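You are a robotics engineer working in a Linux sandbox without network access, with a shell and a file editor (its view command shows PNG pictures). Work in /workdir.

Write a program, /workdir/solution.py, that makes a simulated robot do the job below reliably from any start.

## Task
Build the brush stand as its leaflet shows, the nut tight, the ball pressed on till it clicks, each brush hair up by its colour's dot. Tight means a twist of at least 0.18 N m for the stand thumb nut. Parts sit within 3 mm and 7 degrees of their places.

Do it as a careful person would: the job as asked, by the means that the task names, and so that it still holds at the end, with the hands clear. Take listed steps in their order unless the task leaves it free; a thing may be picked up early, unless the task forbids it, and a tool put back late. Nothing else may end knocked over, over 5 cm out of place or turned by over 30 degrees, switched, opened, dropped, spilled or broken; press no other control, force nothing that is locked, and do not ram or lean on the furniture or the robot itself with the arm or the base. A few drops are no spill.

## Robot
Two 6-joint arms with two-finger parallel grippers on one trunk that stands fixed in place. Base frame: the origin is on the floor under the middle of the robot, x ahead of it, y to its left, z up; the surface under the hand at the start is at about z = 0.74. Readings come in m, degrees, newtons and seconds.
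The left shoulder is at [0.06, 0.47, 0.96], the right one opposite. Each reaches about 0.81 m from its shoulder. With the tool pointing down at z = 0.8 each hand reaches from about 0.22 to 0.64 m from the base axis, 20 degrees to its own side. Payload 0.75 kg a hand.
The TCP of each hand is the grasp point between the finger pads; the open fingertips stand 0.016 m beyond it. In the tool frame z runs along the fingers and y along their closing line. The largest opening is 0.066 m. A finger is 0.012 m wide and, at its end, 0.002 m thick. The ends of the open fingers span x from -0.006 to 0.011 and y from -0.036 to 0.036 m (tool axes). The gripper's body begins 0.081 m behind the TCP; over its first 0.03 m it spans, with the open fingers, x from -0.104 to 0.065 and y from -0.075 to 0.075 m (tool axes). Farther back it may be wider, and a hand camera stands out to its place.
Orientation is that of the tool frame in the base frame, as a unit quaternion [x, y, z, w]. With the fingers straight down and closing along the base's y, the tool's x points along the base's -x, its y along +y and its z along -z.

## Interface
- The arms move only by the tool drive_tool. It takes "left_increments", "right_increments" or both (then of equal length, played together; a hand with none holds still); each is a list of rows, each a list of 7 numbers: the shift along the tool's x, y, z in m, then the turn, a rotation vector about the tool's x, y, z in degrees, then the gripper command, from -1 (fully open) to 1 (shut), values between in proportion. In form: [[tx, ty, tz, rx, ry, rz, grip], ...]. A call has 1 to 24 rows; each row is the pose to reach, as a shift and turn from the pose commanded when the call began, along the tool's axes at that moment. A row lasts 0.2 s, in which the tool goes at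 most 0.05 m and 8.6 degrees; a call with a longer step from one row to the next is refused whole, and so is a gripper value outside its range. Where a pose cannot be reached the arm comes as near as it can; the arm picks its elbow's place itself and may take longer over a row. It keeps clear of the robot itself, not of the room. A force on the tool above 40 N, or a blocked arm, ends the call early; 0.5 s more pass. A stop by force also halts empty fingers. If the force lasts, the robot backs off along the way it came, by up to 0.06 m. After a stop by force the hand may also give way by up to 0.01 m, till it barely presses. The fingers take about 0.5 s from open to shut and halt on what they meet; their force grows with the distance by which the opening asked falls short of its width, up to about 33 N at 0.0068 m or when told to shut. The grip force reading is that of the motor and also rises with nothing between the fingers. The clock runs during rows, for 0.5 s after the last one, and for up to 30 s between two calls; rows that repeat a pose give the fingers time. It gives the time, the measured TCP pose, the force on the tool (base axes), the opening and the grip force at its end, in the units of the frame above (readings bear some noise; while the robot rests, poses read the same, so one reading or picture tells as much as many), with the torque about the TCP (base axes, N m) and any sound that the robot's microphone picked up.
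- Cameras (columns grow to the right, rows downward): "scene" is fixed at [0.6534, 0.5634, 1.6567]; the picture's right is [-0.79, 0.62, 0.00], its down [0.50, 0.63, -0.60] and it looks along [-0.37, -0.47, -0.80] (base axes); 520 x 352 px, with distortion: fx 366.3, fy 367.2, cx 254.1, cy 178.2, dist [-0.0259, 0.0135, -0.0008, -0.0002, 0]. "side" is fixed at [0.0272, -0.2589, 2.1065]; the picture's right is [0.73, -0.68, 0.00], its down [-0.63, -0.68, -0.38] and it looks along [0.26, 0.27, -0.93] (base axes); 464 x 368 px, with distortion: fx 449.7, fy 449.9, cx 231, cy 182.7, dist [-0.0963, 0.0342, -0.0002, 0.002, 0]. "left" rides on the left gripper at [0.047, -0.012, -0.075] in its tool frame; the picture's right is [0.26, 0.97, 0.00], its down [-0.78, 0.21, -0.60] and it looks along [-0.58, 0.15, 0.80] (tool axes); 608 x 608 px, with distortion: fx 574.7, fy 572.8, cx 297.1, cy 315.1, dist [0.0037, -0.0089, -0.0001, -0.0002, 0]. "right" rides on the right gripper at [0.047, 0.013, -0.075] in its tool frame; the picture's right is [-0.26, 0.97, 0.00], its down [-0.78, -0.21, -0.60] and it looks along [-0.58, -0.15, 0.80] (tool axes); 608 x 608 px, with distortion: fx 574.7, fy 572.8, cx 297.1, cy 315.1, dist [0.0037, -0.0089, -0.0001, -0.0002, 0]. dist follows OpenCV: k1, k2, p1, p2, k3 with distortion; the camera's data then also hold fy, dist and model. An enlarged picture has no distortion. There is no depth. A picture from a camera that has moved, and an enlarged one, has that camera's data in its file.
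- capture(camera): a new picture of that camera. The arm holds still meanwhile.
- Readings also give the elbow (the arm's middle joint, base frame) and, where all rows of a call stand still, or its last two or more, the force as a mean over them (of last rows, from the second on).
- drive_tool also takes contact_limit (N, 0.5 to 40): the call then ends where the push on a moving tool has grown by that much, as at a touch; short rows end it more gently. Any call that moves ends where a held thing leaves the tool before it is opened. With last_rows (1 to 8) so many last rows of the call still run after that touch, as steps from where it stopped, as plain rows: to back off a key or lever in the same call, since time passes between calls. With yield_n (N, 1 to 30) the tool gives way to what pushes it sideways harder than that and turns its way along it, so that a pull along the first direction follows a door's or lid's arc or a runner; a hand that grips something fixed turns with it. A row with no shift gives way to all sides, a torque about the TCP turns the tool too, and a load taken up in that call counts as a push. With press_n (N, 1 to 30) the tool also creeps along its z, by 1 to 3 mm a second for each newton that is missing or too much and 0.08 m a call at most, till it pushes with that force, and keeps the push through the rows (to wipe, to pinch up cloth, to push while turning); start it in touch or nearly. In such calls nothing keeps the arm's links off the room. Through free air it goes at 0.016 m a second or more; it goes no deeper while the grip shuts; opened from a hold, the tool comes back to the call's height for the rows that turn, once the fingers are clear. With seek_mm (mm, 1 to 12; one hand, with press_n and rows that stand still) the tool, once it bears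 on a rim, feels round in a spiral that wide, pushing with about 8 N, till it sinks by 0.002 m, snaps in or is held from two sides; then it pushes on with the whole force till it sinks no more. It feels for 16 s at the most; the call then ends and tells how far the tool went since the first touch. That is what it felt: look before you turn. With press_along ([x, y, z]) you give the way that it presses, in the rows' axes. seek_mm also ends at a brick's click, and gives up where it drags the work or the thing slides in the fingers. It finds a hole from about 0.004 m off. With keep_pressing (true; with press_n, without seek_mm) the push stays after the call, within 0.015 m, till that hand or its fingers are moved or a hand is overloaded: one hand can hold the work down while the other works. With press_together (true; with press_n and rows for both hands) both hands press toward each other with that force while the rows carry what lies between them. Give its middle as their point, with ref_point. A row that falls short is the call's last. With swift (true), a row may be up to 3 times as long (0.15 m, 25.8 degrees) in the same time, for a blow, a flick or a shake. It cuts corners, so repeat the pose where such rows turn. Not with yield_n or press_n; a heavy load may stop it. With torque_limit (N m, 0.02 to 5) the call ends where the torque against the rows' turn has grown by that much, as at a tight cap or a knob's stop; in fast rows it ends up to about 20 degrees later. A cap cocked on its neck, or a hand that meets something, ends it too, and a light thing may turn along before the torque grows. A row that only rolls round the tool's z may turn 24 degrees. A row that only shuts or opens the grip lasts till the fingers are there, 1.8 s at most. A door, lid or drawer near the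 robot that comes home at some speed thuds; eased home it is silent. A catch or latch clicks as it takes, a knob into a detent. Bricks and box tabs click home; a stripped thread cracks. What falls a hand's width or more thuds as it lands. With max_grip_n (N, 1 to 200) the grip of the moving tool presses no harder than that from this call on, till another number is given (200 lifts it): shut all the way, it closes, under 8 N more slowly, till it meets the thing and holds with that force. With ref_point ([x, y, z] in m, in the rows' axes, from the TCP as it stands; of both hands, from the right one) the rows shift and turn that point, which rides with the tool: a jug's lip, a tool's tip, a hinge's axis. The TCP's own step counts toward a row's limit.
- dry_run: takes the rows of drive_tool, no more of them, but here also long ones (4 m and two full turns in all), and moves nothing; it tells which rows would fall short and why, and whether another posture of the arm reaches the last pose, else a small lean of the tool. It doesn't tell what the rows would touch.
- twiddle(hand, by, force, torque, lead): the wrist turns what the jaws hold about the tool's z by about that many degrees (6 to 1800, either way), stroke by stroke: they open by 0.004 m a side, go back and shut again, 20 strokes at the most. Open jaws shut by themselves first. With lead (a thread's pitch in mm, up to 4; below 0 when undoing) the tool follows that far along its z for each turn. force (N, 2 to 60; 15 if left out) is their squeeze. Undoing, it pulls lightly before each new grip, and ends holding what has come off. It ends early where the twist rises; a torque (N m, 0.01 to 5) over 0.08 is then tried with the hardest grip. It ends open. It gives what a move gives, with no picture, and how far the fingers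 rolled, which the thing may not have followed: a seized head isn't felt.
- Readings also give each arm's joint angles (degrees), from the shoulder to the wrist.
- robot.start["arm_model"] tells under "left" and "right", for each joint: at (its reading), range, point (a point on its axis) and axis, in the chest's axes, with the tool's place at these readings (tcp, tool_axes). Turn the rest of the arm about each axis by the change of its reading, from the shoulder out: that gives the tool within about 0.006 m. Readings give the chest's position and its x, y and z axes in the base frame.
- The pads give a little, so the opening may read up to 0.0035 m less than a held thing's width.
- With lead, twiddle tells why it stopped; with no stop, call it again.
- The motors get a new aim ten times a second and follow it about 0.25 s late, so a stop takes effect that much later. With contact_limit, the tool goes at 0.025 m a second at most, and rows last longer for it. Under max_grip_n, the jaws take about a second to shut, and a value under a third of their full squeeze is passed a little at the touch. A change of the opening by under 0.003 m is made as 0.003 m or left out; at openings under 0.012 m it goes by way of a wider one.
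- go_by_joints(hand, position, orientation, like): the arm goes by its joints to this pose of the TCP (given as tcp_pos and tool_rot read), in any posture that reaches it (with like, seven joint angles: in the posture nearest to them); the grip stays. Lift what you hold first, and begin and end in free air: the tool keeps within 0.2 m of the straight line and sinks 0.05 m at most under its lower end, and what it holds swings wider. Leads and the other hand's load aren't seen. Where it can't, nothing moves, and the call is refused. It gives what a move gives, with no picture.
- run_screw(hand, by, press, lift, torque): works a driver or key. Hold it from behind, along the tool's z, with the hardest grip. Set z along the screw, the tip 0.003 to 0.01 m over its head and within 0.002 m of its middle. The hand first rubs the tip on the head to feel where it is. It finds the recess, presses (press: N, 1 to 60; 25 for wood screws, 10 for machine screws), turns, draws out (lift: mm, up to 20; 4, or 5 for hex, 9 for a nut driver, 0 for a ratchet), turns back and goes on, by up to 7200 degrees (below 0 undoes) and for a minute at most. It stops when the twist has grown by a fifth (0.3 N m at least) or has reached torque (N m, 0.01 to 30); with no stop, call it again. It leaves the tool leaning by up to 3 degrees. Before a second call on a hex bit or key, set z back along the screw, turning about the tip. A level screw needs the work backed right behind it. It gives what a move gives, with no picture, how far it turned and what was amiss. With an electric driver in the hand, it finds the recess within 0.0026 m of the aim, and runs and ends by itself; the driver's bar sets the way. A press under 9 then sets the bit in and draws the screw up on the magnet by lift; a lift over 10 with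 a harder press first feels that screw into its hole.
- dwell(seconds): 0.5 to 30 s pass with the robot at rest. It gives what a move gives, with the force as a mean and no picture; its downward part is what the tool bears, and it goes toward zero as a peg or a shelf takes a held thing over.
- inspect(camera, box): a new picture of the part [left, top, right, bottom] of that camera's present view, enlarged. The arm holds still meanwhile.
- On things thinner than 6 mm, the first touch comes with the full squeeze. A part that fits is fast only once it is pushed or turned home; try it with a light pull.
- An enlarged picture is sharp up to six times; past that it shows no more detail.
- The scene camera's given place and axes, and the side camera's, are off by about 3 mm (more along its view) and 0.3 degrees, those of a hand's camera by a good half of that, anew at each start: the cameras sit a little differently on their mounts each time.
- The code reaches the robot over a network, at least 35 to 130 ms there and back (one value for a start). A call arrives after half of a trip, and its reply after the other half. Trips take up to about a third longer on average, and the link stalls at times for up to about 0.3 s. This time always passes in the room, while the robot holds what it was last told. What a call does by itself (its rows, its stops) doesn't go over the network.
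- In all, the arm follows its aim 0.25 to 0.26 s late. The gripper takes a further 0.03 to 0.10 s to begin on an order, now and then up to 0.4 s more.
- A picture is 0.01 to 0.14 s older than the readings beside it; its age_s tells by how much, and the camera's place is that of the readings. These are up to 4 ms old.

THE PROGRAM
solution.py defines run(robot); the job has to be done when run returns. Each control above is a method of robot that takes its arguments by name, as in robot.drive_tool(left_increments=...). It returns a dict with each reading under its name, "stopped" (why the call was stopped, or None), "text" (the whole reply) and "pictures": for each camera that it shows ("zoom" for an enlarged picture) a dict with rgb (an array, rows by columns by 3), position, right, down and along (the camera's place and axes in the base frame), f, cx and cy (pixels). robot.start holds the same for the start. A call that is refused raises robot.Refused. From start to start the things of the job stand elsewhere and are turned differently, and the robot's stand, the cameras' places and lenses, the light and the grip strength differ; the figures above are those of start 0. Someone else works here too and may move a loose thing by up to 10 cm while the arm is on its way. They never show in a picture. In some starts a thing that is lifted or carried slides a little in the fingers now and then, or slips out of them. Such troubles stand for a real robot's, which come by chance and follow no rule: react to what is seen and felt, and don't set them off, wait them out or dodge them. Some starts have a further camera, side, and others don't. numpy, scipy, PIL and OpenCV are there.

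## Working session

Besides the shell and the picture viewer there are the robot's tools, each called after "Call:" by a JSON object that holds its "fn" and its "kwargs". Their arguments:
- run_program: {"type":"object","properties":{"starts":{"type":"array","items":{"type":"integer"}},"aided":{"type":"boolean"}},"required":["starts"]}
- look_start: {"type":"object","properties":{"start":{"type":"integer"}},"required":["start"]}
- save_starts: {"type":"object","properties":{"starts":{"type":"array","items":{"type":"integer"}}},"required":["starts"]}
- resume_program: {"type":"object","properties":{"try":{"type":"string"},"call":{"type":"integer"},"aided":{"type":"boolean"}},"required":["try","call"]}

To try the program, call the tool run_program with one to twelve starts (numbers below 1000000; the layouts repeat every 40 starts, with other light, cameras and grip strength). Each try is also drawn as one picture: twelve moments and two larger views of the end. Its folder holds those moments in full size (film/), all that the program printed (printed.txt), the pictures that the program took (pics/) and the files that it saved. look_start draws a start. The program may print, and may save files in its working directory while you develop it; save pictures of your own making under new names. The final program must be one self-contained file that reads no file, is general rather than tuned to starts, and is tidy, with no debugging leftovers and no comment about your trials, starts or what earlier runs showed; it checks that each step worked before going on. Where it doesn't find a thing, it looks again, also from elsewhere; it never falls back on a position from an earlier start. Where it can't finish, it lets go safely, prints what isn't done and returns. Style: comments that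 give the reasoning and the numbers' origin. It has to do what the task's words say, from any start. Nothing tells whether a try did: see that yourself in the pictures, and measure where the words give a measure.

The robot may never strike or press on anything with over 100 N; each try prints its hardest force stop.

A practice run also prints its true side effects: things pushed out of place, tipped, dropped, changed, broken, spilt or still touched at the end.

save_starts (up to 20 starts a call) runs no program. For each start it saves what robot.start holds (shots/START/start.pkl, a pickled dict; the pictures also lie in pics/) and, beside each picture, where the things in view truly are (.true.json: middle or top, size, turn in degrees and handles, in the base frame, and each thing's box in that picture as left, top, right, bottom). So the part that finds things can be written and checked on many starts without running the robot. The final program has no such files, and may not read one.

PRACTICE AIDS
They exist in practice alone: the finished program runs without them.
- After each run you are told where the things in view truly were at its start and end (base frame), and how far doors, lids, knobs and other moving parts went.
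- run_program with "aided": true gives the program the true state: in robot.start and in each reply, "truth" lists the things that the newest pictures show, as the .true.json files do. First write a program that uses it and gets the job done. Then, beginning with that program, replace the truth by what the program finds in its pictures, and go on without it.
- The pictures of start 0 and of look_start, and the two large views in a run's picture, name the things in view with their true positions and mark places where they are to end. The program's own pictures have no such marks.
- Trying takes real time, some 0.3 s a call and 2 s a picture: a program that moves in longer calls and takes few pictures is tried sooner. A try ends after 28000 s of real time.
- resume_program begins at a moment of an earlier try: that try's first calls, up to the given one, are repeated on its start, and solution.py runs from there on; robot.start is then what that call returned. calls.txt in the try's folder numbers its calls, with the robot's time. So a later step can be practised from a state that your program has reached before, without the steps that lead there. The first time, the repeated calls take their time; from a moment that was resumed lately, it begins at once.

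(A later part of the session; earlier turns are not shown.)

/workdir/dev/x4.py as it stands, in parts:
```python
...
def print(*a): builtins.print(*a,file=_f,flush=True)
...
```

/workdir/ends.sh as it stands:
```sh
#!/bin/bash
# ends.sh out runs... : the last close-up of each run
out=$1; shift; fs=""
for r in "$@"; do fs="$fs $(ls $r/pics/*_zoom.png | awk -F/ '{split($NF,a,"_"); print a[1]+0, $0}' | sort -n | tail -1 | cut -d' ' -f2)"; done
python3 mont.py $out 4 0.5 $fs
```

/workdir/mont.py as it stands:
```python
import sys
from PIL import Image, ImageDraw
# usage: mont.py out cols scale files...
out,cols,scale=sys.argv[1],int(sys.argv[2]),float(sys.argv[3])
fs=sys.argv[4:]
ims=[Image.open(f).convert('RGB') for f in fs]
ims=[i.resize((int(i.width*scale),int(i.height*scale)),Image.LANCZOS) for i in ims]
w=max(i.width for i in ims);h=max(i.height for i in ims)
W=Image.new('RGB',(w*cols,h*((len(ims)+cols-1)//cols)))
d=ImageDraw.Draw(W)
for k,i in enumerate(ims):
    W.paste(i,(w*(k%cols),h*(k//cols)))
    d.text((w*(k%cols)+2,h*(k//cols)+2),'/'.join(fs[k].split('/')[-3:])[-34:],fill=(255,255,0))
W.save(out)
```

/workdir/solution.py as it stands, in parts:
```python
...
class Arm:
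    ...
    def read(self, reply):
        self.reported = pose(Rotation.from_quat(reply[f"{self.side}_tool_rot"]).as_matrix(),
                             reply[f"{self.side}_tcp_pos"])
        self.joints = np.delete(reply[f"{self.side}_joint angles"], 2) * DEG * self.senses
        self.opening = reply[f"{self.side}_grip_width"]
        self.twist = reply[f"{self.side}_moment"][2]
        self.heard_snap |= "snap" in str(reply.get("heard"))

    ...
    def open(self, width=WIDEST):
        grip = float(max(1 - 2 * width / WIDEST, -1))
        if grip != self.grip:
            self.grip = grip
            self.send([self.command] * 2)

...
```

Call:
{"fn": "run_program", "kwargs": {"starts": [5017,5022,5027,5032]}}

```text
start 5017: the program ran to its end; ended at 1936 s after 1103 calls; force stops 0; side effects: none; picture: runs/067_start5017/film.png
truly, at the start (base frame, m): brush stand foot middle [0.465, -0.04, 0.825], turned -90.0 degrees; drip dish middle [0.36, 0.135, 0.76], turned -90.0 degrees; short sleeve middle [0.467, 0.307, 0.759], turned -138.0 degrees; socket disc middle [0.316, 0.32, 0.763], turned -122.0 degrees; long sleeve middle [0.522, 0.281, 0.769], turned -111.0 degrees; guide disc middle [0.495, 0.2, 0.761], turned -90.0 degrees; fibre washer middle [0.325, 0.005, 0.761], turned -90.0 degrees; red-handled brush middle [0.467, -0.267, 0.847], turned -90.0 degrees; orange-handled brush middle [0.377, -0.325, 0.847], turned -90.0 degrees; yellow-handled brush middle [0.465, -0.379, 0.847], turned -90.0 degrees; green-handled brush middle [0.377, -0.213, 0.847], turned -90.0 degrees; blue-handled brush middle [0.377, -0.377, 0.847], turned -90.0 degrees; purple-handled brush middle [0.467, -0.213, 0.847], turned -90.0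 degrees; black-handled brush middle [0.377, -0.269, 0.847], turned -90.0 degrees; white-handled brush middle [0.465, -0.323, 0.847], turned -90.0 degrees; stand thumb nut middle [0.334, -0.05, 0.759], turned -99.0 degrees
truly, at the end (base frame, m): brush stand foot middle [0.465, -0.043, 0.825], turned -90.0 degrees; drip dish middle [0.465, -0.043, 0.774], turned -90.0 degrees; short sleeve middle [0.465, -0.044, 0.789], turned 140.0 degrees; socket disc middle [0.465, -0.043, 0.807], turned 90.0 degrees; long sleeve middle [0.464, -0.043, 0.835], turned 138.0 degrees; guide disc middle [0.465, -0.043, 0.861], turned -179.0 degrees; fibre washer middle [0.465, -0.042, 0.871], turned -74.0 degrees; red-handled brush middle [0.501, -0.058, 0.894], turned -141.0 degrees; orange-handled brush middle [0.48, -0.079, 0.894], turned -93.0 degrees; yellow-handled brush middle [0.45, -0.079, 0.894], turned -101.0 degrees; green-handled brush middle [0.428, -0.058, 0.893], turned -120.0 degrees; blue-handled brush middle [0.428, -0.027, 0.893], turned -119.0 degrees; purple-handled brush middle [0.449, -0.006, 0.893], turned -11.0 degrees; black-handled brush middle [0.48, -0.006, 0.893], turned -33.0 degrees; white-handled brush middle [0.502, -0.028, 0.894], turned -179.0 degrees; stand thumb nut middle [0.465, -0.043, 0.88], turned 169.0 degrees
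The nut took a twist of 0.30 N m.
The brush stand is built.

start 5022: the program ran to its end; ended at 2083 s after 1242 calls; force stops 0; side effects: none; picture: runs/067_start5022/film.png
truly, at the start (base frame, m): brush stand foot middle [0.459, 0.012, 0.825], turned -91.0 degrees; drip dish middle [0.359, 0.19, 0.76], turned -91.0 degrees; short sleeve middle [0.607, 0.16, 0.747], turned 7.0 degrees; socket disc middle [0.408, 0.406, 0.763], turned 139.0 degrees; long sleeve middle [0.563, -0.158, 0.769], turned -68.0 degrees; guide disc middle [0.556, 0.268, 0.761], turned 73.0 degrees; fibre washer middle [0.32, 0.061, 0.761], turned -91.0 degrees; red-handled brush middle [0.456, -0.215, 0.847], turned -91.0 degrees; orange-handled brush middle [0.365, -0.27, 0.847], turned -91.0 degrees; yellow-handled brush middle [0.451, -0.327, 0.847], turned -91.0 degrees; green-handled brush middle [0.367, -0.158, 0.847], turned -91.0 degrees; blue-handled brush middle [0.363, -0.322, 0.847], turned -91.0 degrees; purple-handled brush middle [0.457, -0.16, 0.847], turned -91.0 degrees; black-handled brush middle [0.366, -0.214, 0.847], turned -91.0 degrees; white-handled brush middle [0.452, -0.27, 0.847], turned -91.0 degrees; stand thumb nut middle [0.347, -0.031, 0.759], turned -120.0 degrees
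truly, at the end (base frame, m): brush stand foot middle [0.458, 0.012, 0.825], turned -92.0 degrees; drip dish middle [0.458, 0.012, 0.774], turned 178.0 degrees; short sleeve middle [0.458, 0.012, 0.789], turned -11.0 degrees; socket disc middle [0.458, 0.013, 0.807], turned -3.0 degrees; long sleeve middle [0.459, 0.013, 0.835], turned -99.0 degrees; guide disc middle [0.458, 0.013, 0.861], turned -2.0 degrees; fibre washer middle [0.458, 0.012, 0.871], turned -158.0 degrees; red-handled brush middle [0.494, -0.005, 0.894], turned -41.0 degrees; orange-handled brush middle [0.471, -0.025, 0.894], turned -42.0 degrees; yellow-handled brush middle [0.441, -0.024, 0.894], turned -133.0 degrees; green-handled brush middle [0.42, -0.001, 0.894], turned -131.0 degrees; blue-handled brush middle [0.421, 0.029, 0.894], turned -102.0 degrees; purple-handled brush middle [0.444, 0.05, 0.893], turned 7.0 degrees; black-handled brush middle [0.475, 0.049, 0.893], turned -21.0 degrees; white-handled brush middle [0.495, 0.027, 0.893], turned -171.0 degrees; stand thumb nut middle [0.458, 0.012, 0.88], turned 169.0 degrees
The nut took a twist of 0.26 N m.
The brush stand is built.

start 5027: the program ran to its end; ended at 1985 s after 1163 calls; force stops 0; side effects: none; picture: runs/067_start5027/film.png
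truly, at the start (base frame, m): brush stand foot middle [0.41, 0.104, 0.825], turned -89.0 degrees; drip dish middle [0.303, 0.278, 0.76], turned -89.0 degrees; short sleeve middle [0.499, -0.047, 0.759], turned 148.0 degrees; socket disc middle [0.304, 0.485, 0.763], turned 99.0 degrees; long sleeve middle [0.555, 0.054, 0.757], turned -54.0 degrees; guide disc middle [0.444, 0.399, 0.761], turned 92.0 degrees; fibre washer middle [0.27, 0.147, 0.761], turned -89.0 degrees; red-handled brush middle [0.416, -0.122, 0.847], turned -89.0 degrees; orange-handled brush middle [0.327, -0.182, 0.847], turned -89.0 degrees; yellow-handled brush middle [0.416, -0.235, 0.847], turned -89.0 degrees; green-handled brush middle [0.325, -0.07, 0.847], turned -89.0 degrees; blue-handled brush middle [0.328, -0.234, 0.847], turned -89.0 degrees; purple-handled brush middle [0.415, -0.069, 0.847], turned -89.0 degrees; black-handled brush middle [0.326, -0.126, 0.847], turned -89.0 degrees; white-handled brush middle [0.415, -0.179, 0.847], turned -89.0 degrees; stand thumb nut middle [0.29, 0.082, 0.759], turned 151.0 degrees
truly, at the end (base frame, m): brush stand foot middle [0.41, 0.104, 0.825], turned -89.0 degrees; drip dish middle [0.41, 0.104, 0.774], turned -89.0 degrees; short sleeve middle [0.409, 0.104, 0.789], turned 99.0 degrees; socket disc middle [0.41, 0.104, 0.807], turned 90.0 degrees; long sleeve middle [0.41, 0.104, 0.835], turned -65.0 degrees; guide disc middle [0.41, 0.104, 0.861], turned 91.0 degrees; fibre washer middle [0.409, 0.104, 0.871], turned 4.0 degrees; red-handled brush middle [0.447, 0.089, 0.893], turned -179.0 degrees; orange-handled brush middle [0.425, 0.067, 0.893], turned -10.0 degrees; yellow-handled brush middle [0.395, 0.067, 0.893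], turned -148.0 degrees; green-handled brush middle [0.373, 0.089, 0.893], turned -151.0 degrees; blue-handled brush middle [0.373, 0.119, 0.893], turned -20.0 degrees; purple-handled brush middle [0.394, 0.141, 0.893], turned -41.0 degrees; black-handled brush middle [0.425, 0.142, 0.893], turned -25.0 degrees; white-handled brush middle [0.447, 0.12, 0.893], turned -168.0 degrees; stand thumb nut middle [0.41, 0.104, 0.88], turned 63.0 degrees
The nut took a twist of 0.27 N m.
The brush stand is built.

start 5032: the program ran to its end; ended at 2239 s after 1355 calls; force stops 0; side effects: none; picture: runs/067_start5032/film.png
truly, at the start (base frame, m): brush stand foot middle [0.515, 0.11, 0.825], turned -90.0 degrees; drip dish middle [0.41, 0.285, 0.76], turned -90.0 degrees; short sleeve middle [0.659, 0.191, 0.747], turned -77.0 degrees; socket disc middle [0.506, 0.488, 0.763], turned 57.0 degrees; long sleeve middle [0.3, 0.391, 0.751], turned -91.0 degrees; guide disc middle [0.619, 0.308, 0.761], turned -31.0 degrees; fibre washer middle [0.375, 0.155, 0.761], turned -90.0 degrees; red-handled brush middle [0.517, -0.116, 0.847], turned -90.0 degrees; orange-handled brush middle [0.427, -0.175, 0.847], turned -90.0 degrees; yellow-handled brush middle [0.515, -0.229, 0.847], turned -90.0 degrees; green-handled brush middle [0.427, -0.063, 0.847], turned -90.0 degrees; blue-handled brush middle [0.427, -0.227, 0.847], turned -90.0 degrees; purple-handled brush middle [0.517, -0.063, 0.847], turned -90.0 degrees; black-handled brush middle [0.427, -0.119, 0.847], turned -90.0 degrees; white-handled brush middle [0.515, -0.173, 0.847], turned -90.0 degrees; stand thumb nut middle [0.375, 0.105, 0.759], turned 68.0 degrees
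truly, at the end (base frame, m): brush stand foot middle [0.513, 0.109, 0.825], turned -91.0 degrees; drip dish middle [0.513, 0.109, 0.774], turned -91.0 degrees; short sleeve middle [0.514, 0.108, 0.789], turned -49.0 degrees; socket disc middle [0.513, 0.109, 0.807], turned 89.0 degrees; long sleeve middle [0.513, 0.109, 0.835], turned 111.0 degrees; guide disc middle [0.513, 0.109, 0.861], turned -90.0 degrees; fibre washer middle [0.514, 0.109, 0.871], turned -135.0 degrees; red-handled brush middle [0.55, 0.094, 0.894], turned 6.0 degrees; orange-handled brush middle [0.529, 0.072, 0.894], turned -109.0 degrees; yellow-handled brush middle [0.498, 0.072, 0.894], turned -133.0 degrees; green-handled brush middle [0.476, 0.094, 0.893], turned -140.0 degrees; blue-handled brush middle [0.476, 0.124, 0.893], turned -68.0 degrees; purple-handled brush middle [0.498, 0.147, 0.893], turned -33.0 degrees; black-handled brush middle [0.528, 0.146, 0.893], turned -29.0 degrees; white-handled brush middle [0.55, 0.125, 0.894], turned -39.0 degrees; stand thumb nut middle [0.513, 0.109, 0.88], turned -48.0 degrees
The nut took a twist of 0.36 N m.
The brush stand is built.
```

```bash
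cd /workdir; cmp solution.py solution_v3.py && echo same; python3 -c "import ast;ast.parse(open('solution.py').read());print('ok')"; timeout 25 ./ends.sh /tmp/e3.png runs/067_*; ls -la /tmp/e3.png
```

```text
same
ok
-rw-r--r-- 1 agent agent 572415 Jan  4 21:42 /tmp/e3.png
```

View /tmp/e3.png

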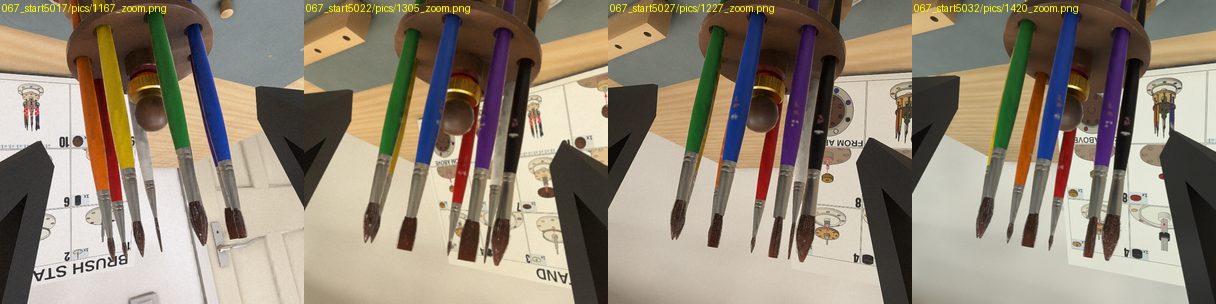

